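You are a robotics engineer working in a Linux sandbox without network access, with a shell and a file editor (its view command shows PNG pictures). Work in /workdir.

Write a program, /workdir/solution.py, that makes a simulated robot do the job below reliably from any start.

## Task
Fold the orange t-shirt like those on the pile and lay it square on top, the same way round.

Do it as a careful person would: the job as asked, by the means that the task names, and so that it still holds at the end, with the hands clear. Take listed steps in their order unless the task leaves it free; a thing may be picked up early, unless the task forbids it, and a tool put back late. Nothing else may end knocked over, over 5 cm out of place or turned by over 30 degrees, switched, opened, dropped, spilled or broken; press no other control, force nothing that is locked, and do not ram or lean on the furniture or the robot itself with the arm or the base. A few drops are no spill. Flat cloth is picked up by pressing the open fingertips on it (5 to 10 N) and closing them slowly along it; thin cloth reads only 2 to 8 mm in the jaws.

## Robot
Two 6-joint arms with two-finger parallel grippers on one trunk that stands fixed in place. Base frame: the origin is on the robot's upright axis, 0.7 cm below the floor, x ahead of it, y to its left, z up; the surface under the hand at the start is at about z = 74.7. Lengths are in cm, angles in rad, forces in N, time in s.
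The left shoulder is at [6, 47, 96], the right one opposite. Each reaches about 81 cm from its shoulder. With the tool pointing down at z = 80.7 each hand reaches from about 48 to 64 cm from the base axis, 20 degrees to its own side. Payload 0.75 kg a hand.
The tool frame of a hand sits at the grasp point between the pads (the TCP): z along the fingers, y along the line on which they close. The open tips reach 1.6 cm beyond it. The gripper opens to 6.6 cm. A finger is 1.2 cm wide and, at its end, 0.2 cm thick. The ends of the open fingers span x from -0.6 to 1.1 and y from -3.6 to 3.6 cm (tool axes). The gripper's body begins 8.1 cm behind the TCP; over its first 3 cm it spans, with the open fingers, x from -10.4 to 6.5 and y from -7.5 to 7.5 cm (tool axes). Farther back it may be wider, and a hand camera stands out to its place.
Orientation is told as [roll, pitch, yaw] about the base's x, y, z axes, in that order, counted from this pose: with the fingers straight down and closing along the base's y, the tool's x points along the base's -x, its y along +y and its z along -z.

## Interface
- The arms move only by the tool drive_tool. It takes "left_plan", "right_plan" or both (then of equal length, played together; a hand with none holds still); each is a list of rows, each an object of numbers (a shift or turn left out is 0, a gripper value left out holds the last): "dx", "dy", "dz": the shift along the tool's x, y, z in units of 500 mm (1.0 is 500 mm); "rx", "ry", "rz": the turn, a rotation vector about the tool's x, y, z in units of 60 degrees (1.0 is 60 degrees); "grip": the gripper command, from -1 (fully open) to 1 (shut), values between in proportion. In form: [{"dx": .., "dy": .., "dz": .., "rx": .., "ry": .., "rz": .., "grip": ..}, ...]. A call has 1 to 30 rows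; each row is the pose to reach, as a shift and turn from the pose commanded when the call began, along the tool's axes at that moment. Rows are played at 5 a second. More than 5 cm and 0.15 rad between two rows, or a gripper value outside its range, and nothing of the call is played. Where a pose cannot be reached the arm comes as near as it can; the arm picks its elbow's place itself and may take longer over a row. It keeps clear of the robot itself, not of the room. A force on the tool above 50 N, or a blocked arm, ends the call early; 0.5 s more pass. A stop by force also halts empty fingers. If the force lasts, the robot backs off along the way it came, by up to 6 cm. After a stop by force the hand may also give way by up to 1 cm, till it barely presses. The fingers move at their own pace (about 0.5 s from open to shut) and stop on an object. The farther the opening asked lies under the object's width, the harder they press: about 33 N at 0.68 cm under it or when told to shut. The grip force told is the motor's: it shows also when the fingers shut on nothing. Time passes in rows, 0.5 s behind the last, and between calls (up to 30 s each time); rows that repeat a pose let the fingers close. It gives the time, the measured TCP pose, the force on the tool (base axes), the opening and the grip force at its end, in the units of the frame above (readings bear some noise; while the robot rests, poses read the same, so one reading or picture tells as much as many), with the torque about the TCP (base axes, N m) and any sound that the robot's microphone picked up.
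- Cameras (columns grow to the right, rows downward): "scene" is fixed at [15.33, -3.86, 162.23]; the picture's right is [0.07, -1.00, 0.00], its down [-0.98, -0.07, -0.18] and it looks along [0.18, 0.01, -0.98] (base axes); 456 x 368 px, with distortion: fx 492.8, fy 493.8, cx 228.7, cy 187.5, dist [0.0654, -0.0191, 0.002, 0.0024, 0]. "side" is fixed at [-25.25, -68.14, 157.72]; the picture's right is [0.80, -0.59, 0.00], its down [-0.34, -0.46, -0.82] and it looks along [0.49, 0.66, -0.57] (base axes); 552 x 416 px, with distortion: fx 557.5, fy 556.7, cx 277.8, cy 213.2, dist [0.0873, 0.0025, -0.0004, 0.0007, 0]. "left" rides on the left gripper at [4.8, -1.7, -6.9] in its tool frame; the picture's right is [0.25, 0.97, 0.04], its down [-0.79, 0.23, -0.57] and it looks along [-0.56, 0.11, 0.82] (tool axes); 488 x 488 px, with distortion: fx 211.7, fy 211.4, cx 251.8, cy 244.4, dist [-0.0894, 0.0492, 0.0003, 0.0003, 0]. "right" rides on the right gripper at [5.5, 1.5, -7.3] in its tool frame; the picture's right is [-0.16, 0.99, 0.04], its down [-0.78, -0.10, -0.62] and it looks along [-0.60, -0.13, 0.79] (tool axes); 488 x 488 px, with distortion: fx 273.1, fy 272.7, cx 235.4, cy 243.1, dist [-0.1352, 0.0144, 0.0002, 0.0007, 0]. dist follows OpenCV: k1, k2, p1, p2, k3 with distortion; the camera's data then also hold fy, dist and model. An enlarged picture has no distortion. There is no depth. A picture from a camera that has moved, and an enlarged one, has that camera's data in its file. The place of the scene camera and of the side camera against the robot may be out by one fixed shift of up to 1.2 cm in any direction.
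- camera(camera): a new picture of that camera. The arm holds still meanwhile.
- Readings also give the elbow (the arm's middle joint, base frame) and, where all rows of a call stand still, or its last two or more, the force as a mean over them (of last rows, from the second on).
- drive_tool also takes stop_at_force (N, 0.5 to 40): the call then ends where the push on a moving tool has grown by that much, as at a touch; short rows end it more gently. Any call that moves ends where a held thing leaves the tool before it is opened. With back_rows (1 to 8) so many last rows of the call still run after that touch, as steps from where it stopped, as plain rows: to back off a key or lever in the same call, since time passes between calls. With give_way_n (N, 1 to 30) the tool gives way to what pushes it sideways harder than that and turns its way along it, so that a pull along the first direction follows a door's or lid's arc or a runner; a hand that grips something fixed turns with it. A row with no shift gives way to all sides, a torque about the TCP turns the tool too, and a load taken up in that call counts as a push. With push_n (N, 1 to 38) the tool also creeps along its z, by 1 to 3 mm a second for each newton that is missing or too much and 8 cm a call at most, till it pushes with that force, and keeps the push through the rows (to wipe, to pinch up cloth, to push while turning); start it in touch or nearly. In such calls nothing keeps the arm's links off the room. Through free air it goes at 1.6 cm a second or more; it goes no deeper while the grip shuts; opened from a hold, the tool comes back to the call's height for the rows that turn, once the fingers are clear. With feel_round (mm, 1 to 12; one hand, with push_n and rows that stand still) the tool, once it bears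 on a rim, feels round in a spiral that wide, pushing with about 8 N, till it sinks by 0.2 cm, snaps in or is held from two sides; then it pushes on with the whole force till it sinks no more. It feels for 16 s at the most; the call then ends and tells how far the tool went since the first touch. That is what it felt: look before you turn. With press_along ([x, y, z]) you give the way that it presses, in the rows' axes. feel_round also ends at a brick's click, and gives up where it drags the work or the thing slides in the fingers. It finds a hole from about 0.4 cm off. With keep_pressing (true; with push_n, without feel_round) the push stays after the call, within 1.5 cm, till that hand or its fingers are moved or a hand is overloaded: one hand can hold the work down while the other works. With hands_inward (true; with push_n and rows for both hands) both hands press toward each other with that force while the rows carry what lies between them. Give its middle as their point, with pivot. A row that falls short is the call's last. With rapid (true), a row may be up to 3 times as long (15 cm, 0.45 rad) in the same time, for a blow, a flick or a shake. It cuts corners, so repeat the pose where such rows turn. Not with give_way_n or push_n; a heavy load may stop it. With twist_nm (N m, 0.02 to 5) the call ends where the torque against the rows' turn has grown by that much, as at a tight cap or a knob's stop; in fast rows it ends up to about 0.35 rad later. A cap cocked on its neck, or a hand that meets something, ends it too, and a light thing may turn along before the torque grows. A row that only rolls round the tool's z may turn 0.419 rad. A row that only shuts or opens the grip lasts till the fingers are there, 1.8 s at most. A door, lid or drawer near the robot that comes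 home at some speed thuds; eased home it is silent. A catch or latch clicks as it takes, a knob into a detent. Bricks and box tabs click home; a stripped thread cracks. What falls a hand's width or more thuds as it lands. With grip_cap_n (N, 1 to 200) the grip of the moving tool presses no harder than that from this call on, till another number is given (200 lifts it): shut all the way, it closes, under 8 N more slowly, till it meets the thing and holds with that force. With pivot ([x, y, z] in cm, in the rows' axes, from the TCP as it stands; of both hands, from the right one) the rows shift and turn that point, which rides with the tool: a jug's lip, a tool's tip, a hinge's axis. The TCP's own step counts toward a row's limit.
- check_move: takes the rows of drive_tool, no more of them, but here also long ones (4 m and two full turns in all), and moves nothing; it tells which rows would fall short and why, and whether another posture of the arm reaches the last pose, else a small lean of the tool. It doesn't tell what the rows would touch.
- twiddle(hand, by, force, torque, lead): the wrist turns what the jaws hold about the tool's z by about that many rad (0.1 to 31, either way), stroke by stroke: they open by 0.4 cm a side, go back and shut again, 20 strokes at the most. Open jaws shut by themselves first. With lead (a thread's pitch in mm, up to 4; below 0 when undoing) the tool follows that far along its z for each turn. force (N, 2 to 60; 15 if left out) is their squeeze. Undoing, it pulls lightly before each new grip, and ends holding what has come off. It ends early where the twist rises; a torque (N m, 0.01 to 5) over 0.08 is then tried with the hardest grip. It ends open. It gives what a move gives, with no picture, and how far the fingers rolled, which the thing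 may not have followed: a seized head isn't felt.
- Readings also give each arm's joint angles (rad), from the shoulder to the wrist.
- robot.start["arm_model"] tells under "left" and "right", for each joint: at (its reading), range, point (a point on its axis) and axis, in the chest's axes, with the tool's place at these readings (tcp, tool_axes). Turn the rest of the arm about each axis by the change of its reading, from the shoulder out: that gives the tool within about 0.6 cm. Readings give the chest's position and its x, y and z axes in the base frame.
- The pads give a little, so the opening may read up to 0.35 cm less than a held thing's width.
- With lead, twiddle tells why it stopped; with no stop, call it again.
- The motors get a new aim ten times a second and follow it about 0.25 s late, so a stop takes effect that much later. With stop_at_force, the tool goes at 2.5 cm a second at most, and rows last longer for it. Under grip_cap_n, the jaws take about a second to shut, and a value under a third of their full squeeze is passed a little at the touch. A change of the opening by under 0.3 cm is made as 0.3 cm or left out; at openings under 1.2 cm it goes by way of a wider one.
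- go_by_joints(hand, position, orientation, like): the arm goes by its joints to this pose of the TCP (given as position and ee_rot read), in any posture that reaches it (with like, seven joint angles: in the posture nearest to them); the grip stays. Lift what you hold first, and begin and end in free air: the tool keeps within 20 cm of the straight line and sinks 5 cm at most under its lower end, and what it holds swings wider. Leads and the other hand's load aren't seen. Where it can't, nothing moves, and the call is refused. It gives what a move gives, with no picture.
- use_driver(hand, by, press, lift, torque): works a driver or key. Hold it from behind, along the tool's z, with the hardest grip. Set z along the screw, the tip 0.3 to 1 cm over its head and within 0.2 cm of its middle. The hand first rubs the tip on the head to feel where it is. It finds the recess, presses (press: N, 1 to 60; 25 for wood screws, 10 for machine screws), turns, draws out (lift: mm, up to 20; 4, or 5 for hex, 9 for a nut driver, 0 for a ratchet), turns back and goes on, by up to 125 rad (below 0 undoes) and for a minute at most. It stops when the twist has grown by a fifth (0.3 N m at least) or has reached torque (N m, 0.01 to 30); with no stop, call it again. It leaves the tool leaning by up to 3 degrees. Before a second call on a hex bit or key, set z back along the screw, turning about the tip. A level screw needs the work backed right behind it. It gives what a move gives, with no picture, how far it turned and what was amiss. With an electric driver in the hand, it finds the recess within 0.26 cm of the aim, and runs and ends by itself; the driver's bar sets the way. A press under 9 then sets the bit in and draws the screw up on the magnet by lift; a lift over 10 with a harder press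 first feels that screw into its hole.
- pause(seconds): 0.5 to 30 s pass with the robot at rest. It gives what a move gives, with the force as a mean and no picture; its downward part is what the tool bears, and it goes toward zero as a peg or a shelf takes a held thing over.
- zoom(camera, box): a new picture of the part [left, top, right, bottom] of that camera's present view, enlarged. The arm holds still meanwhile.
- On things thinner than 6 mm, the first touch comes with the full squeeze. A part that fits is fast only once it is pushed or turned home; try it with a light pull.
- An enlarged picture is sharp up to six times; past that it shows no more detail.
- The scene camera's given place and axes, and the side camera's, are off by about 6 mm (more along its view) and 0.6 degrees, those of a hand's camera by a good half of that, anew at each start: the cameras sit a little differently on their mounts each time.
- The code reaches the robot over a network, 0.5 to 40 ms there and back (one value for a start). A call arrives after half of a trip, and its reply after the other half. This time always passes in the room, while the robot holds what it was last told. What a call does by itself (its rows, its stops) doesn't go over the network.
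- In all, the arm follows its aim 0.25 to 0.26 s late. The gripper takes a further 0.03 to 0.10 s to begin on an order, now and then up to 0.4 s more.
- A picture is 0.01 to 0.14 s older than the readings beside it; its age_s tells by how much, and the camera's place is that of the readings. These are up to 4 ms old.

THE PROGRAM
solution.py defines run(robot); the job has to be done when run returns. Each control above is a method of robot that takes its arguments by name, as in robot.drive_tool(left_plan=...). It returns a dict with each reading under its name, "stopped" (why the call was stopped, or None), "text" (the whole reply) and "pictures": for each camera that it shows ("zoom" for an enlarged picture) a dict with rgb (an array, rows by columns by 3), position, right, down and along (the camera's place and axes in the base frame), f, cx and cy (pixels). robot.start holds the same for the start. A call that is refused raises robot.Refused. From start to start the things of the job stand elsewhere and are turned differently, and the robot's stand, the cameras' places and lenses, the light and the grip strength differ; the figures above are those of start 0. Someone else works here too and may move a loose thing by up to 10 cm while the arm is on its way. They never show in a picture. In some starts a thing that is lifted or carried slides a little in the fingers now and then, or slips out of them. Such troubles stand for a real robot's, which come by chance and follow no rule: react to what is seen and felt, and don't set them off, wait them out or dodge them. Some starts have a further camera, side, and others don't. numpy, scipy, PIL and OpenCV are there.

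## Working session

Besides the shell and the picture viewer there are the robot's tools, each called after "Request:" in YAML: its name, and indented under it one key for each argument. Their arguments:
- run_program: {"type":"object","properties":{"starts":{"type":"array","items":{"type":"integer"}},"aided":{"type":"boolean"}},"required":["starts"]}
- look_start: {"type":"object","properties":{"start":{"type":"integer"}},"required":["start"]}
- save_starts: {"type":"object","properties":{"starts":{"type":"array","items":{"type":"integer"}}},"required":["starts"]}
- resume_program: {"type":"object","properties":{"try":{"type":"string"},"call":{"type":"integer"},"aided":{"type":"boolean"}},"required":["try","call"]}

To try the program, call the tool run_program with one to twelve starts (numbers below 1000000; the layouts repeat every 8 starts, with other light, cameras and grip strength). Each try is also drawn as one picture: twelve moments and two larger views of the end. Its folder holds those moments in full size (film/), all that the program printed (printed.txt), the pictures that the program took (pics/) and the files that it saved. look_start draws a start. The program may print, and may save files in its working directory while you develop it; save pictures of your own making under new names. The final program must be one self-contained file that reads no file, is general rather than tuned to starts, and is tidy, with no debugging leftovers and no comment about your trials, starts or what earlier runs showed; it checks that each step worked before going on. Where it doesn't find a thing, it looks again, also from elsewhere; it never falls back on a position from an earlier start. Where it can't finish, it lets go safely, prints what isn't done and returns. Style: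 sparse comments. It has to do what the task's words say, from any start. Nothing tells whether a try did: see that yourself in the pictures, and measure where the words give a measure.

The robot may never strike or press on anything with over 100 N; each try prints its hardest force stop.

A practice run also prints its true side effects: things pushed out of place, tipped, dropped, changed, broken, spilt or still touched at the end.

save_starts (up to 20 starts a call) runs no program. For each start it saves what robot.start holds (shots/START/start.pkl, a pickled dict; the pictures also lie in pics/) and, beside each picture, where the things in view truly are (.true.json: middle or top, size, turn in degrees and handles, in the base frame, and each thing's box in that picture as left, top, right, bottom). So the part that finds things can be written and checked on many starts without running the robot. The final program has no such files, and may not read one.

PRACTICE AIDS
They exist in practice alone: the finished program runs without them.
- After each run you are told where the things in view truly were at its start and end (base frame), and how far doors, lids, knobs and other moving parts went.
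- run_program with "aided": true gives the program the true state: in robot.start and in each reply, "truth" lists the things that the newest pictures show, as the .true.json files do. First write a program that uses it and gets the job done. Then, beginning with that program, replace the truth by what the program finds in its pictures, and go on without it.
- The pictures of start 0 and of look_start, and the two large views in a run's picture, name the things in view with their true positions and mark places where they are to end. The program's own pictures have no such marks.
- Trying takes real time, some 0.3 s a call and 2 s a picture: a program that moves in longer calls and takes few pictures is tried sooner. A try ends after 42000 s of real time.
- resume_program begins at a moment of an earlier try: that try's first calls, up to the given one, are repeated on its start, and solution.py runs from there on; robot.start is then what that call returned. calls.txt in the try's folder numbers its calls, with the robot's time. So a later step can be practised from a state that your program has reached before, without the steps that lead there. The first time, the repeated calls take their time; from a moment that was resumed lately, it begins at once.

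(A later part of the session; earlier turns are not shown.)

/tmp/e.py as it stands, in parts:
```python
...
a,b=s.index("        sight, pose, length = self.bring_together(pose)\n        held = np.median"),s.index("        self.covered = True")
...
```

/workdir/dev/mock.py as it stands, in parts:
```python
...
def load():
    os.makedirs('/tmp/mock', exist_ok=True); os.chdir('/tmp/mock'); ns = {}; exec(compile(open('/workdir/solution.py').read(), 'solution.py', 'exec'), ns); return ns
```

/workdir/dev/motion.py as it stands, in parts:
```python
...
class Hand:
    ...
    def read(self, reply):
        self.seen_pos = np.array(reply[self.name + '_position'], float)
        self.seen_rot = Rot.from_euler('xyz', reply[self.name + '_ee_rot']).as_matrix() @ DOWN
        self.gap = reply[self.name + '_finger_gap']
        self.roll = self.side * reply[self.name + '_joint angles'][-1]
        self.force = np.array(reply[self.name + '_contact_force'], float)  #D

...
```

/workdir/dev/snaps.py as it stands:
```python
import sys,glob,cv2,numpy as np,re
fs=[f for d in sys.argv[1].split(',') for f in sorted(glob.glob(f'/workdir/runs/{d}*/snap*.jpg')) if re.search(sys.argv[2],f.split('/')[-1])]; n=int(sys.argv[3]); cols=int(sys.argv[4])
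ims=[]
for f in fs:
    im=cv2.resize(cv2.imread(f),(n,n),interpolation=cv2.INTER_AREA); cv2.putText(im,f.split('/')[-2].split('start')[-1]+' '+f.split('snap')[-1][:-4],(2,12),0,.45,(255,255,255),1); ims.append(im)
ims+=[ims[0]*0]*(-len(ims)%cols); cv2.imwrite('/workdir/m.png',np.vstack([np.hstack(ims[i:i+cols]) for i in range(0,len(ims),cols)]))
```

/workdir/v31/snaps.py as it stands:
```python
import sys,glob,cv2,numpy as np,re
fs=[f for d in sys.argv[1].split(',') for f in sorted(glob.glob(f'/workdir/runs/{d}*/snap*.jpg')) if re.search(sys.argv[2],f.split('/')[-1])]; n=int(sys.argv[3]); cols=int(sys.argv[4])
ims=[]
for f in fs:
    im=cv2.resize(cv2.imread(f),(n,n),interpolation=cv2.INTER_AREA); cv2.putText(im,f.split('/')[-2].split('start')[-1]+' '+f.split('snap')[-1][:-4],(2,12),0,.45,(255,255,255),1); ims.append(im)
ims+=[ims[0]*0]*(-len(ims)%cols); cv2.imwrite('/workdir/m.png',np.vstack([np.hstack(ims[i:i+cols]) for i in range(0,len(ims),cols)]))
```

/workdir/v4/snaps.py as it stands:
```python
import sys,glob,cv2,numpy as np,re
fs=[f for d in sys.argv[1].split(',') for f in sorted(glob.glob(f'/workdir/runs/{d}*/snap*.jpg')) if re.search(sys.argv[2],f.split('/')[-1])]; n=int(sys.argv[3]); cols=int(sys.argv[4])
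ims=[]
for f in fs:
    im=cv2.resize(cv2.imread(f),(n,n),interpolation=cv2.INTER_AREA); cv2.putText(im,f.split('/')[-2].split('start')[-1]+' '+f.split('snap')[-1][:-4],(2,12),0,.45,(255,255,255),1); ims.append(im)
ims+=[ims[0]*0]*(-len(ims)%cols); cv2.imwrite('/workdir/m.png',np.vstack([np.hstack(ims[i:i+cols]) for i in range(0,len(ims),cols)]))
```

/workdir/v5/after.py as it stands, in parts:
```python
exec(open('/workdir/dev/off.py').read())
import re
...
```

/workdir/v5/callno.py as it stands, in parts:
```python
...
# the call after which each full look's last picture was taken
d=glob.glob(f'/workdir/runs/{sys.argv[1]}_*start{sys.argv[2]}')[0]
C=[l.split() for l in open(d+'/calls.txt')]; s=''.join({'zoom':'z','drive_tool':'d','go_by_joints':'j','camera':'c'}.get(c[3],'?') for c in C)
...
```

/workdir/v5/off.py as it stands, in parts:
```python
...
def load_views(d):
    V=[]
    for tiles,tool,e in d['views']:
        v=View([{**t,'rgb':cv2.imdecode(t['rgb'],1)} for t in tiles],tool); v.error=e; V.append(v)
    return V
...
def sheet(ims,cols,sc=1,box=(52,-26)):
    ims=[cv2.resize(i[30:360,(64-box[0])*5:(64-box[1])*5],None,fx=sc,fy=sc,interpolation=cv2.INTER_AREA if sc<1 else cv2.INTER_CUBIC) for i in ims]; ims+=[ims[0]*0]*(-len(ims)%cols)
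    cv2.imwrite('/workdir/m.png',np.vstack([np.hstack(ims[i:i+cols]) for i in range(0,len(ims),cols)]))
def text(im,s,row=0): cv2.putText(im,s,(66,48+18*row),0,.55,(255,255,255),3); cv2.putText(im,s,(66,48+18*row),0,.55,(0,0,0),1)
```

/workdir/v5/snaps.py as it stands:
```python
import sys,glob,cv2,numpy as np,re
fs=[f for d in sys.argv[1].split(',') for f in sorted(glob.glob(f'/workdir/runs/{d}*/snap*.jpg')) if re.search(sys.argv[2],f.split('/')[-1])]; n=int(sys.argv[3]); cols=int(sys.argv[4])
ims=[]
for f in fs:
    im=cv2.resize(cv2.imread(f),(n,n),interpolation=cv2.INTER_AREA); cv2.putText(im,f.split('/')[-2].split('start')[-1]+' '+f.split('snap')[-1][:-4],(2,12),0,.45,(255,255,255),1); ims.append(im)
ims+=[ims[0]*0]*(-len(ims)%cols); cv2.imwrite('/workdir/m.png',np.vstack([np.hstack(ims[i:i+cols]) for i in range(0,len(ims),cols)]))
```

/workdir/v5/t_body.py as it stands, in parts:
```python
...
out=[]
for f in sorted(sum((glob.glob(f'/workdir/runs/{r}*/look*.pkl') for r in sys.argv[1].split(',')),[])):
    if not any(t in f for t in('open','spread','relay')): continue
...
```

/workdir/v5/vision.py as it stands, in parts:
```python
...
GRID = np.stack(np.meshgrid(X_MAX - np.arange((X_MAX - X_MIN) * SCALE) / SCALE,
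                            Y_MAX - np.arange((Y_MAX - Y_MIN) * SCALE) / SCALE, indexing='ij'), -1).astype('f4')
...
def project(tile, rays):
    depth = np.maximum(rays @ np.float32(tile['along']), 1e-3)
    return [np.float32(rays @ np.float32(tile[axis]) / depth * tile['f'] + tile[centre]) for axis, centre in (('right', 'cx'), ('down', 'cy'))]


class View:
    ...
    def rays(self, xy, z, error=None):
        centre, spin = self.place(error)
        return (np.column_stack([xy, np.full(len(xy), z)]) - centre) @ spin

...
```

```bash
cd /workdir/dev; for k in 96 97 99 100 101 102 106 107; do echo == $k $(grep ^VAR /workdir/runs/048_start$k/log.txt | cut -c1-8); grep "^packet\|^held\|^tips\|^span [0-9.]* [0-9]\|^overhang\|^ true\|^CHECK\|^load\|MISSED\|^  !\|snap shut" /workdir/runs/048_start$k/log.txt | sed 's/np.float64//g; s/^\(packet.*fill [0-9.]*\).*/\1/; s/^ snap shut.*\] \[/ gaps [/' | uniq | cut -c1-220; done
```

```text
== 96 VAR 656
  ! stopped in row 10 (left hand): the force on the tool changed by as much as was asked; the commanded pose now lies on the row's line, as far along as the tool got ["stopped in row 10 (left hand): the force on the tool
packet [49.96  1.44] 4.481053781772699 size 23.8 20.8 fill 0.93
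packet [52.37 22.51] -92.31740965352022 size 24.1 22.2 fill 0.94
packet [39.85 23.39] -177.4268056165107 size 24.4 20.9 fill 0.95
held 6.999999999999998 [  9.97 -10.93]
tips [([0.4, 6.2], (-0.5)), ([0.8, -6.4], (-0.4))]
tips [([0.1, 7.4], (0.7)), ([-0.5, -7.5], (0.2))]
 gaps [0.59, 0.76]
span 14.899999999999999 13.446676390697947
 true [[-8.8, -10.3], [10.3, -9.8], [10.5, 8.4], [-10.2, 9.6]] pile [[-8.9, -9.5], [8.9, -9.6], [11.9, 8.4], [-9.4, 9.1]] neck [8.58 1.73] thick 6.0
overhang [[0.5, 0.7, 1.0, 0.4], [1.9, 1.7, 1.8, 1.8], [1.7, 1.3, 0.5, 2.9], [0.8, 1.7, 1.8, 1.4]] lime [[-3.1, 0.2]]
 true [[-8.7, -10.1], [12.8, -9.5], [12.7, 9.3], [-10.5, 9.8]] pile [[-8.9, -9.5], [8.9, -9.6], [11.9, 8.4], [-9.4, 9.2]] neck [10.79  2.92] thick 3.3
overhang [[0.7, 0.9, 1.6, 2.8], [1.3, 1.1, 1.7, 1.4], [1.4, 1.5, 0.8, 2.0], [0.0, -2.1, -1.2, -0.6]] lime [[-3.0, 1.0], [-3.2, 1.2], [-3.3, 1.2], [-3.3, 1.1]]
CHECK 2.756981856120424 [-3.25  1.12] 2.999999999999999 4.95
 true [[-10.2, 9.5], [-8.9, -10.2], [12.8, -9.8], [12.7, 9.3]] pile [[-9.1, 9.4], [-9.3, -9.3], [9.0, -9.5], [11.8, 8.6]] neck [10.79  2.91] thick 3.1
 true [[-10.4, 9.7], [-8.7, -10.3], [13.0, -9.5], [12.9, 9.4]] pile [[-9.3, 9.5], [-11.6, -6.6], [9.2, -9.5], [11.8, 8.5]] neck [10.81  3.17] thick 3.1
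== 97 VAR 846
  ! stopped in row 9 (left hand): the force on the tool changed by as much as was asked; the commanded pose now lies on the row's line, as far along as the tool got ["stopped in row 9 (left hand): the force on the tool c
packet [50.68 -0.31] -1.0612617108041857 size 23.2 19.7 fill 0.95
packet [54.93 21.64] -83.48260508038689 size 24.6 20.0 fill 0.95
packet [42.56 21.9 ] -174.4085458028751 size 24.4 20.1 fill 0.94
held 7.700000000000003 [ 9.5  -9.27]
  ! stopped in row 8 (left hand): the force on the tool passed its limit at 55 N (the readings are from after the stop); the commanded pose is now the measured one ['stopped in row 8 (left hand): the force on the tool pa
tips [([0.8, 10.6], (0.2)), ([1.1, -9.3], (-0.2))]
tips [([0.3, 6.6], (0.7)), ([0.5, -6.8], (1.4))]
 gaps [0.38, 0.55]
MISSED
tips [([0.3, 12.2], (0.3)), ([0.1, -12.3], (0.3))]
packet [42.69 22.05] -174.49039691646522 size 24.5 19.6 fill 0.93
held 7.699999999999999 [ 8.17 -8.63]
  ! stopped in row 7 (left hand): the force on the tool passed its limit at 54 N (the readings are from after the stop); the commanded pose is now the measured one ['stopped in row 7 (left hand): the force on the tool pa
tips [([1.0, 9.5], (0.2)), ([0.9, -8.0], (-0.3))]
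tips [([-0.0, 5.8], (0.6)), ([0.6, -5.6], (2.1))]
 gaps [0.4, 0.41]
MISSED
tips [([0.2, 11.2], (0.3)), ([0.1, -11.2], (0.5))]
packet [42.72 22.19] -175.05823901699665 size 24.4 19.4 fill 0.93
held 7.600000000000001 [ 7.93 -8.57]
  ! stopped in row 7 (left hand): the force on the tool passed its limit at 53 N (the readings are from after the stop); the commanded pose is now the measured one ['stopped in row 7 (left hand): the force on the tool pa
tips [([0.9, 9.4], (0.3)), ([0.7, -8.0], (-0.3))]
tips [([0.1, 5.8], (0.4)), ([0.6, -5.6], (2.1))]
 gaps [0.58, 0.56]
span 10.499999999999996 10.44508072277507
 true [[-13.3, 10.6], [-11.1, -8.9], [7.6, -5.4], [7.0, 6.3]] pile [[-8.9, -9.5], [9.3, -9.2], [11.5, 9.1], [-9.6, 8.7]] neck [5.71 0.1 ] thick 4.2
overhang [[1.6, 1.6, -1.1, -3.9], [-1.8, -2.7, -4.7, -6.5], [-11.1, -2.2, 0.2, -7.8], [-11.1, -0.1, 0.5, 1.1]] lime [[-5.5, 0.4]]
 true [[-11.5, 7.9], [-5.4, -11.5], [11.1, -5.2], [3.2, 9.5]] pile [[-8.9, -9.6], [9.4, -9.2], [11.4, 9.1], [-9.6, 8.6]] neck [ 6.88 -0.93] thick 4.1
overhang [[-0.2, 0.3, -1.2, -5.3], [-2.4, -2.7, -5.3, -6.5], [-11.1, -2.2, 0.3, -7.0], [-11.1, 0.2, 0.0, 0.2]] lime []
 true [[-8.7, 45.7], [-6.2, 32.9], [6.4, 34.7], [7.0, 55.3]] pile [[-8.9, -9.5], [9.4, -9.2], [11.4, 9.2], [-9.6, 8.6]] neck [-1.89 44.58] thick 3.3
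load [0.   0.15 0.15]
== 99 VAR 903
  ! stopped in row 10 (left hand): the force on the tool changed by as much as was asked; the commanded pose now lies on the row's line, as far along as the tool got ["stopped in row 10 (left hand): the force on the tool
packet [48.73  0.51] 4.11713865972259 size 23.6 19.9 fill 0.96
packet [53.51 21.79] -91.33519629043879 size 24.1 20.7 fill 0.97
packet [40.35 24.1 ] -174.05556287551772 size 24.4 20.2 fill 0.96
held 7.500000000000002 [ 9.83 -9.53]
  ! stopped in row 8 (left hand): the force on the tool passed its limit at 65 N (the readings are from after the stop); the commanded pose is now the measured one ['stopped in row 8 (left hand): the force on the tool pa
tips [([0.1, 11.6], (-0.1)), ([1.0, -10.1], (-0.1))]
tips [([0.5, 7.6], (0.5)), ([0.3, -7.7], (1.5))]
 gaps [0.72, 0.29]
MISSED
tips [([0.3, 12.6], (-0.0)), ([-0.2, -12.5], (0.4))]
packet [40.16 23.97] -173.79977814554857 size 24.3 20.7 fill 0.97
held 7.400000000000002 [10.47 -9.83]
  ! stopped in row 8 (left hand): the force on the tool passed its limit at 61 N (the readings are from after the stop); the commanded pose is now the measured one ['stopped in row 8 (left hand): the force on the tool pa
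tips [([0.0, 12.0], (-0.1)), ([0.9, -10.5], (-0.0))]
tips [([0.4, 8.2], (0.6)), ([0.4, -8.1], (1.6))]
 gaps [0.82, 0.29]
MISSED
tips [([0.1, 13.1], (0.1)), ([-0.2, -13.0], (0.5))]
packet [40.17 23.93] -173.70769564275972 size 24.3 20.9 fill 0.96
held 7.499999999999998 [10.53 -9.93]
  ! stopped in row 7 (left hand): the force on the tool passed its limit at 64 N (the readings are from after the stop); the commanded pose is now the measured one ['stopped in row 7 (left hand): the force on the tool pa
tips [([0.1, 12.0], (-0.1)), ([0.9, -10.9], (-0.0))]
tips [([0.7, 8.1], (0.6)), ([0.5, -8.3], (1.8))]
 gaps [0.79, 0.29]
MISSED
tips [([0.4, 13.1], (-0.0)), ([-0.0, -13.3], (0.4))]
== 100 VAR 809
  ! stopped in row 11 (left hand): the force on the tool changed by as much as was asked; the commanded pose now lies on the row's line, as far along as the tool got ["stopped in row 11 (left hand): the force on the tool
packet [52.68  1.84] -2.4828351804688324 size 23.9 20.3 fill 0.94
packet [55.09 22.5 ] -87.96395354944585 size 24.2 21.4 fill 0.96
packet [42.91 22.41] -176.07114654767435 size 24.9 20.7 fill 0.94
held 6.8000000000000025 [  9.6 -10.4]
  ! stopped in row 8 (left hand): the force on the tool passed its limit at 62 N (the readings are from after the stop); the commanded pose is now the measured one ['stopped in row 8 (left hand): the force on the tool pa
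tips [([-0.1, 11.9], (-0.1)), ([-0.1, -9.8], (-0.8))]
tips [([0.3, 7.8], (0.5)), ([0.9, -8.1], (1.5))]
 gaps [0.46, 0.63]
span 15.200000000000001 14.780521055280238
 true [[-10.5, 9.2], [-9.7, -13.0], [10.8, -8.5], [11.0, 8.1]] pile [[-9.2, 9.5], [-11.7, -6.4], [8.7, -9.7], [12.2, 8.0]] neck [ 6.39 -2.72] thick 6.0
overhang [[0.2, 0.4, 0.4, -2.2], [2.7, 2.3, 1.0, 0.0], [1.1, -0.5, -0.1, 0.9], [-1.1, -0.6, 1.0, 0.5]] lime [[-4.6, -1.0]]
 true [[-4.4, 11.3], [-6.0, -10.8], [11.0, -9.7], [14.2, 7.0]] pile [[-9.2, 9.4], [-11.8, -6.4], [8.8, -9.8], [12.3, 7.8]] neck [10.1  -1.83] thick 5.7
overhang [[0.0, 1.6, 1.8, 1.4], [-0.4, 0.7, 1.3, 0.0], [3.3, 1.6, 2.7, 3.9], [0.4, 1.0, 1.2, 0.8]] lime [[-1.6, 0.9]]
 true [[-4.8, 11.2], [-6.1, -10.9], [11.0, -9.9], [14.7, 7.4]] pile [[-9.3, 9.4], [-9.2, -9.1], [11.5, -7.1], [12.1, 8.0]] neck [12.1  -0.83] thick 5.2
overhang [[-0.2, 1.8, 2.0, 1.6], [-0.6, 0.8, 1.3, 0.2], [2.7, 2.3, 1.7, 3.4], [-0.0, -1.8, -1.8, -2.0]] lime [[-1.7, 0.8], [-1.8, 0.6], [-1.7, 0.9], [-1.7, 0.9]]
CHECK 3.387349718223792 [-1.73  0.89] 0.0 6.000000000000001
 true [[-4.8, 11.2], [-6.1, -10.9], [11.0, -9.9], [14.7, 7.4]] pile [[-9.3, 9.4], [-9.2, -9.1], [11.5, -7.1], [12.1, 8.0]] neck [12.1  -0.83] thick 5.2
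load [3.75 5.1  5.85]
 true [[-12.9, 30.1], [-3.3, 18.0], [7.4, 27.4], [6.4, 35.6]] pile [[-9.3, 9.4], [-11.8, -6.3], [8.7, -9.9], [12.0, 7.9]] neck [-3.11 33.91] thick 4.6
load [0.   0.   0.15]
== 101 VAR 213
  ! stopped in row 12 (left hand): the force on the tool changed by as much as was asked; the commanded pose now lies on the row's line, as far along as the tool got ["stopped in row 12 (left hand): the force on the tool
packet [50.89 -0.09] 0.4756289978553287 size 23.9 22.1 fill 0.95
packet [53.48 22.11] -90.20462778397531 size 23.8 22.6 fill 0.96
packet [40.49 22.73] -176.5724846184138 size 24.2 22.6 fill 0.95
held 7.300000000000004 [ 11.7  -11.23]
tips [([1.4, 9.5], (-0.6)), ([0.0, -7.6], (-0.8))]
tips [([0.1, 8.9], (0.2)), ([-0.9, -9.1], (-0.4))]
 gaps [0.71, 0.78]
span 18.133333333333336 16.463194727383254
 true [[-8.7, -9.0], [11.5, -7.0], [9.7, 12.8], [-10.1, 12.4]] pile [[-9.0, -9.4], [9.8, -9.5], [11.3, 9.0], [-8.7, 8.9]] neck [9.82 1.27] thick 5.3
overhang [[0.8, 1.3, 2.6, -3.3], [-3.4, -4.1, -4.8, -5.6], [-8.0, 0.7, 0.5, 0.2], [-1.1, -0.2, -0.9, 0.5]] lime []
 true [[-10.4, 36.4], [6.9, 36.1], [5.1, 48.7], [-13.1, 50.2]] pile [[-9.0, -9.4], [9.7, -9.6], [11.2, 9.0], [-8.9, 8.9]] neck [-8.33 46.87] thick 2.8
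load [0.   0.   0.15]
== 102 VAR 204
  ! stopped in row 9 (left hand): the force on the tool changed by as much as was asked; the commanded pose now lies on the row's line, as far along as the tool got ["stopped in row 9 (left hand): the force on the tool c
packet [51.54  0.14] 2.7544599055527508 size 25.0 21.0 fill 0.95
packet [52.62 21.31] -89.66236415644074 size 25.5 21.8 fill 0.96
packet [40.23 22.73] -177.98953202244272 size 25.8 21.0 fill 0.96
== 106 VAR 833
  ! stopped in row 11 (left hand): the force on the tool changed by as much as was asked; the commanded pose now lies on the row's line, as far along as the tool got ["stopped in row 11 (left hand): the force on the tool
MISSED
packet [51.41  1.36] -3.5145369687983887 size 23.7 21.3 fill 0.94
packet [52.98 21.6 ] -87.81048271146435 size 24.1 22.1 fill 0.94
packet [40.11 22.92] -166.0546165220837 size 24.3 21.6 fill 0.93
held 7.4 [ 10.9 -10. ]
tips [([0.2, 6.6], (-0.7)), ([1.8, -7.7], (-0.3))]
tips [([0.4, 8.4], (0.3)), ([-0.0, -8.1], (0.2))]
 gaps [0.61, 0.7]
span 16.100000000000005 15.605089859807235
 true [[-11.4, -7.9], [7.2, -10.7], [12.2, 10.2], [-8.0, 13.1]] pile [[-9.5, 9.3], [-8.9, -9.2], [8.8, -9.8], [11.9, 8.2]] neck [ 9.32 -2.5 ] thick 4.0
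overhang [[3.0, 3.5, -1.2, -1.5], [2.5, 2.6, 3.0, 1.7], [0.9, 1.7, 1.5, 1.7], [0.6, -0.1, -0.6, -0.9]] lime [[-4.1, -0.2]]
 true [[-9.0, -11.1], [8.8, -10.2], [10.3, 12.0], [-9.6, 11.9]] pile [[-10.6, -7.9], [9.9, -8.8], [10.9, 9.4], [-10.6, 8.0]] neck [ 9.22 -1.21] thick 2.9
overhang [[3.8, 4.4, 5.7, 5.8], [0.8, 0.6, 0.8, 0.5], [0.0, 0.8, 0.0, 0.5], [-2.6, -2.3, -2.4, -2.0]] lime [[-3.6, 0.9], [-3.4, 0.7], [-3.4, 1.1], [-3.4, 0.7], [-3.4, 1.2]]
CHECK 5.796012793667439 [-3.43  0.88] 1.6500000000000004 4.049999999999999
 true [[-9.0, -11.1], [8.8, -10.2], [10.3, 12.0], [-9.6, 11.9]] pile [[-10.6, -7.9], [9.9, -8.8], [10.9, 9.4], [-10.6, 8.0]] neck [ 9.22 -1.21] thick 2.9
load [3.15 3.75 3.9 ]
 true [[-11.1, 23.8], [2.5, 17.8], [6.1, 35.3], [-6.6, 36.7]] pile [[-11.6, -6.4], [8.7, -9.8], [12.1, 8.0], [-9.3, 9.5]] neck [-0.27 28.8 ] thick 3.0
load [0.   0.   0.15]
== 107 VAR 869
  ! stopped in row 10 (left hand): the force on the tool changed by as much as was asked; the commanded pose now lies on the row's line, as far along as the tool got ["stopped in row 10 (left hand): the force on the tool
packet [51.65 -0.54] -8.956121115276185 size 25.3 20.0 fill 0.94
packet [52.82 21.89] -90.90547794409066 size 25.7 20.9 fill 0.94
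```

```bash
cd /workdir/dev; cat > seq.py <<'EOF'
exec(open('/workdir/dev/off.py').read())
import re
# seq.py RUN tagregex size px [starts]: one row per start, crops round the shirt
rows=[]; size=float(sys.argv[3]); px=int(sys.argv[4])
for D in sorted(glob.glob(f'/workdir/runs/{sys.argv[1]}_*'),key=lambda d:int(d.split('start')[-1])):
    k=D.split('start')[-1]
    if sys.argv[5:] and k not in sys.argv[5:]: continue
    ims=[]
    for f in sorted(glob.glob(D+'/look*.pkl'),key=lambda f:int(f.split('/look')[1].split('_')[0])):
        if not re.search(sys.argv[2],f.split('/')[-1]): continue
        d=pickle.load(open(f,'rb')); m=np.unpackbits(d['mask']).reshape(GRID.shape[:2])>0
        top=re.search('lain|top|clear|pushed',f); c=d['pile']['centre'] if top or not m.any() else (GRID[m].max(0)+GRID[m].min(0))/2
        V=load_views(d); v=V[0]; g=c+np.moveaxis(np.mgrid[size/2:-size/2:px*1j,size/2:-size/2:px*1j],0,-1); rays=np.float32(v.rays(g.reshape(-1,2),d['z']+(7 if top else 1))).reshape(px,px,3); im=np.zeros((px,px,3),'u1')
        for t in v.tiles:
            u,w=project(t,rays); ok=(u>1)&(w>1)&(u<t['rgb'].shape[1]-2)&(w<t['rgb'].shape[0]-2); im[ok]=cv2.remap(t['rgb'],u,w,cv2.INTER_LINEAR)[ok]
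        im=np.ascontiguousarray(im[...,::-1]); cv2.putText(im,k+' '+f.split('look')[-1][:-4],(2,12),0,.45,(255,255,255),1); ims.append(im)
    if ims: rows.append(ims)
cols=int(os.environ.get('COLS',0))
if cols: a=sum(rows,[]); rows=[a[i:i+cols] for i in range(0,len(a),cols)]
n=max(map(len,rows)); cv2.imwrite('/workdir/m.png',np.vstack([np.hstack(r+[r[0]*0]*(n-len(r))) for r in rows]))
EOF
python3 seq.py 048 "strip|packet" 50 240 96 97 99 100 101 102 106 107 103
```

```text
(no output)
```

View /workdir/m.png

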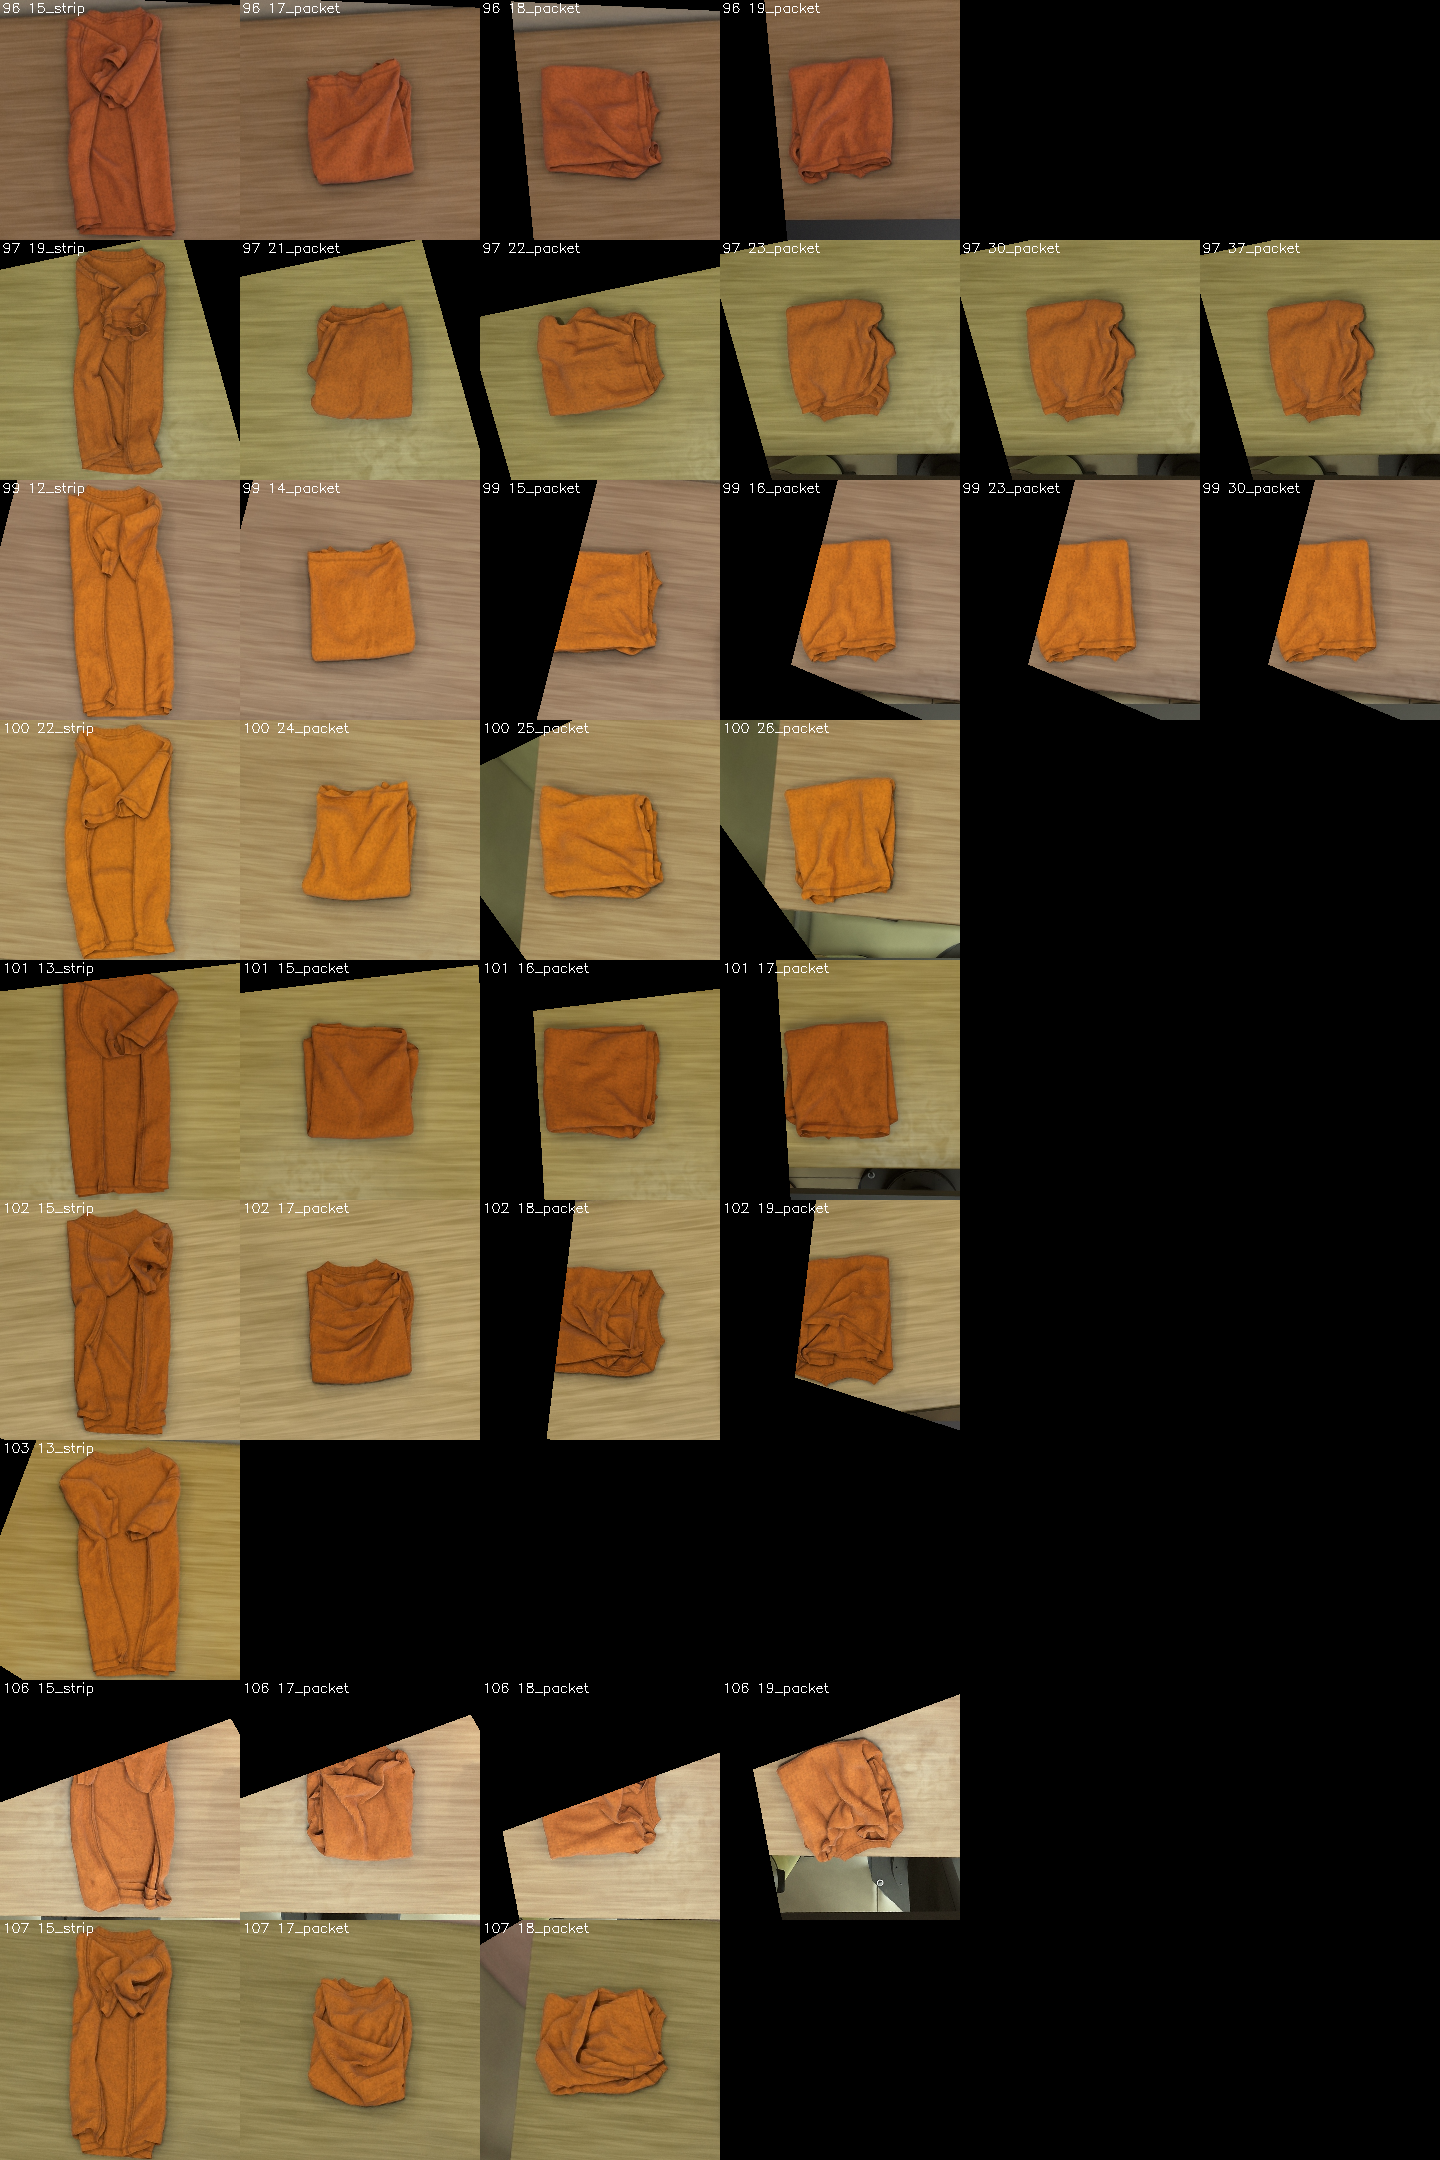

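```bash
cd /workdir/dev; python3 - <<'EOF'
import pickle,numpy as np,glob
np.set_printoptions(precision=2,suppress=True,linewidth=200)
for D in sorted(glob.glob('/workdir/runs/04[78]*')):
    T=pickle.load(open(D+'/track.pkl','rb')); z=pickle.load(open(sorted(glob.glob(D+'/look*pkl'))[0],'rb'))['z']; n=0
    for t in T:
        p,R,g=t[1][-1]
        if abs(R[1,2])>.86 and g==-1 and p[2]<z+12 and abs(R[0,0])>.9:
            if n==0: print(D)
            n+=1
            if n>10: break
            tip=lambda p,R:p+1.6*R[:,2]-3.6*np.sign(R[2,1])*R[:,1]-[0,0,z]
            print(t[0][0],len(t[1]),'cmd',tip(p,R).round(1),'seen',tip(t[3],t[4]).round(1),'lean %.2f'%np.arccos(-t[4][2,2]),np.delete(t[2],2),t[5],bool(t[7]))
EOF
```

```text
/workdir/runs/047_start91
l 14 cmd [31.8 36.1  3.5] seen [31.3 35.8  3.4] lean 1.05 [-0.22  0.45  2.44  1.23  1.11 -1.28] [-1.9 -1.8  3.6] False
r 14 cmd [32.4 11.5  3.5] seen [32.4 10.5  2.2] lean 1.02 [ 0.99  0.87  1.44  1.75  0.52 -0.53] [-3.4 -7.5  4.4] False
l 1 cmd [32.3 34.8  0.8] seen [31.8 35.   0.7] lean 1.05 [-0.19  0.56  2.41  1.31  1.08 -1.37] [-2.9 -0.1  3. ] False
r 1 cmd [32.4 13.9  2. ] seen [32.  13.   0.8] lean 1.03 [ 1.02  0.96  1.31  1.7   0.49 -0.46] [-4.6 -7.4  3.6] False
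l 1 cmd [32.3 34.4  0.8] seen [32.  34.6  0.5] lean 1.05 [-0.17  0.57  2.41  1.33  1.08 -1.38] [-0.8  0.6  1.2] False
r 1 cmd [32.7 13.7  1.9] seen [32.1 13.2  0.5] lean 1.02 [ 1.02  0.97  1.29  1.69  0.49 -0.45] [-5.4 -7.6  4. ] False
l 12 cmd [32.3 28.1 -0.3] seen [33.5 30.2 -0.2] lean 1.05 [ 0.    0.6   2.41  1.59  1.04 -1.42] [-5.3 23.6 18.5] False
r 12 cmd [32.8 19.6  0.8] seen [33.7 18.7 -0.3] lean 1.03 [ 1.05  1.18  0.88  1.32  0.47 -0.01] [ -4.6 -12.7   7.5] False
/workdir/runs/048_start100
l 14 cmd [34.4 35.5  3.5] seen [34.1 35.3  3.5] lean 1.05 [-0.19  0.47  2.37  1.28  1.11 -1.22] [-3.1 -0.6  3.9] False
r 14 cmd [36.2  9.1  3.5] seen [36.   8.3  2.3] lean 1.03 [ 0.89  0.9   1.39  1.6   0.63 -0.47] [-3.5 -4.8  4.1] False
l 1 cmd [34.8 34.2  0.7] seen [34.5 34.3  0.7] lean 1.05 [-0.15  0.58  2.35  1.36  1.08 -1.31] [-2.1  0.2  3.8] False
r 1 cmd [36.3 11.3  1.9] seen [35.8 10.6  0.8] lean 1.03 [ 0.92  0.98  1.27  1.58  0.61 -0.42] [-4.6 -6.5  3.3] False
l 13 cmd [35.2 28.1 -0.5] seen [34.4 34.2 -0.1] lean 1.06 [-0.15  0.62  2.35  1.41  1.08 -1.35] [-0.7 -1.4  2.8] True
r 13 cmd [36.2 16.9  0.5] seen [35.9 12.5 -0.8] lean 1.04 [ 0.94  1.06  1.15  1.55  0.59 -0.36] [ 6.4  9.8 -3.2] True
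/workdir/runs/048_start101
l 14 cmd [32.3 36.7  3.5] seen [31.7 36.5  3.4] lean 1.05 [-0.25  0.46  2.44  1.24  1.11 -1.29] [-3.3 -0.9  4.7] False
r 14 cmd [34.   7.4  3.5] seen [33.7  6.6  2.3] lean 1.03 [ 0.91  0.83  1.55  1.74  0.61 -0.62] [-4.4 -5.7  4. ] False
l 1 cmd [32.8 35.5  0.8] seen [32.2 35.6  0.8] lean 1.05 [-0.21  0.56  2.41  1.32  1.08 -1.37] [-3.1  0.2  3.9] False
r 1 cmd [34.2  9.5  1.9] seen [34.   8.6  0.6] lean 1.03 [ 0.93  0.91  1.44  1.72  0.6  -0.58] [-4.9 -7.2  2.5] False
l 13 cmd [33.2 29.4 -0.5] seen [33.9 31.6 -0.6] lean 1.05 [-0.05  0.62  2.4   1.57  1.04 -1.43] [-7.6 25.6 16.6] False
r 13 cmd [33.7 15.4  0.7] seen [33.6 14.5 -0.8] lean 1.02 [ 1.    1.07  1.14  1.55  0.53 -0.33] [-5.2 -8.6  3.4] False
/workdir/runs/048_start96
l 14 cmd [31.9 37.2  3.5] seen [31.4 37.1  3.3] lean 1.05 [-0.27  0.43  2.44  1.2   1.13 -1.27] [-1.5 -0.1  3.7] False
r 14 cmd [33.2  9.9  3.5] seen [32.7  9.2  2. ] lean 1.02 [ 0.96  0.85  1.47  1.71  0.56 -0.53] [-4.8 -6.6  3.4] False
l 1 cmd [32.4 35.9  0.9] seen [31.8 35.9  0.6] lean 1.05 [-0.23  0.54  2.42  1.29  1.09 -1.35] [-3.3 -0.1  3.8] False
r 1 cmd [33.4 11.9  2.2] seen [33.2 11.2  0.7] lean 1.03 [ 0.98  0.93  1.35  1.67  0.55 -0.48] [-5.5 -7.6  3. ] False
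l 12 cmd [32.8 29.4 -0.3] seen [32.7 29.8 -0.5] lean 1.04 [ 0.02  0.58  2.41  1.54  1.04 -1.39] [-1.4  0.7  2.9] False
r 12 cmd [33.  18.2  0.8] seen [33.6 17.2 -0.4] lean 1.03 [ 1.03  1.11  0.99  1.41  0.49 -0.13] [ -4.4 -11.3   6.2] False
/workdir/runs/048_start97
l 14 cmd [33.4 33.6  3.5] seen [32.9 33.5  3.3] lean 1.05 [-0.13  0.42  2.45  1.37  1.08 -1.24] [-2.  -0.8  3.6] False
r 14 cmd [35.9  8.4  3.5] seen [35.6  7.7  2.4] lean 1.03 [ 0.88  0.86  1.41  1.56  0.66 -0.45] [-4.4 -6.4  4.4] False
l 1 cmd [34.1 32.2  0.9] seen [33.6 32.4  0.8] lean 1.05 [-0.08  0.52  2.41  1.45  1.06 -1.31] [-2.2  0.1  3.1] False
r 1 cmd [36.  10.6  1.8] seen [35.6  9.8  0.6] lean 1.03 [ 0.91  0.95  1.31  1.54  0.64 -0.42] [-5.6 -7.4  4.6] False
l 13 cmd [34.6 25.7 -0.5] seen [34.5 31.6  0.2] lean 1.07 [-0.07  0.56  2.4   1.55  1.07 -1.36] [ 1.5 -1.7  1.2] True
r 13 cmd [35.5 16.8  0.6] seen [36.6 11.8 -0.3] lean 1.04 [ 0.92  1.03  1.17  1.5   0.62 -0.34] [ 6.2  9.6 -3.2] True
l 14 cmd [33.9 33.4  0.1] seen [33.8 33.2  0.2] lean 1.05 [-0.12  0.55  2.4   1.44  1.07 -1.35] [ 2.1 -2.7  1.6] False
r 14 cmd [36.2  9.1  1.2] seen [36.   8.8  0.3] lean 1.04 [ 0.89  0.94  1.35  1.59  0.66 -0.49] [ 6.6  7.8 -5.2] False
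l 14 cmd [33.4 33.1  3.5] seen [32.9 33.   3.3] lean 1.05 [-0.11  0.41  2.45  1.38  1.08 -1.23] [-1.7 -1.2  3. ] False
r 14 cmd [35.6  9.9  3.5] seen [35.2  9.2  2.2] lean 1.03 [ 0.91  0.89  1.35  1.53  0.64 -0.4 ] [-4.2 -7.1  4.1] False
/workdir/runs/048_start99
l 14 cmd [31.2 36.   3.5] seen [30.5 35.7  3.3] lean 1.05 [-0.24  0.44  2.52  1.32  1.09 -1.34] [-2.  -1.3  4. ] False
r 14 cmd [33.8 10.3  3.5] seen [33.4  9.5  2.2] lean 1.03 [ 0.94  0.89  1.4   1.62  0.62 -0.48] [-4.4 -6.6  4.6] False
l 1 cmd [31.9 34.8  0.9] seen [31.3 34.8  0.8] lean 1.05 [-0.2   0.55  2.48  1.41  1.06 -1.42] [-2.3  0.4  2.2] False
r 1 cmd [34.  12.4  2. ] seen [33.8 11.7  0.7] lean 1.03 [ 0.96  0.98  1.27  1.58  0.6  -0.41] [-5.  -7.7  3. ] False
l 13 cmd [32.4 28.7 -0.5] seen [31.4 34.7 -0.1] lean 1.06 [-0.19  0.59  2.48  1.48  1.06 -1.46] [-1.5 -2.   3. ] True
r 13 cmd [33.3 18.1  0.7] seen [34.5 13.1 -0.1] lean 1.04 [ 0.96  1.04  1.18  1.56  0.58 -0.36] [ 6.2 10.9 -2.6] True
l 13 cmd [31.7 35.9  0. ] seen [31.5 35.7 -0. ] lean 1.04 [-0.22  0.58  2.46  1.38  1.06 -1.46] [-2.8 -1.7  1. ] False
r 13 cmd [34.  10.9  1.3] seen [33.5 10.7  0.4] lean 1.03 [ 0.95  0.96  1.33  1.63  0.62 -0.49] [ 5.6  8.3 -5.3] False
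l 14 cmd [31.1 36.2  3.5] seen [30.7 36.   3.2] lean 1.05 [-0.24  0.44  2.51  1.31  1.09 -1.33] [-2.  -0.5  3.9] False
r 14 cmd [34.   9.5  3.5] seen [33.9  8.6  2.2] lean 1.03 [ 0.92  0.88  1.42  1.62  0.64 -0.5 ] [-4.4 -6.3  4.7] False
```

```bash
cd /workdir/dev; python3 snaps.py 048_start96,048_start100,048_start101,048_start106 "slid|shut|lain" 210 9; cp ../m.png ../m1.png; COLS=8 python3 seq.py 048 "lain|top" 36 236; python3 - <<'F'
import cv2,numpy as np
a=cv2.imread('/workdir/m1.png'); b=cv2.imread('/workdir/m.png'); w=max(a.shape[1],b.shape[1]); cv2.imwrite('/workdir/m.png',np.vstack([np.pad(i,((0,0),(0,w-i.shape[1]),(0,0))) for i in (a,b)]))
F
```

```text
(no output)
```

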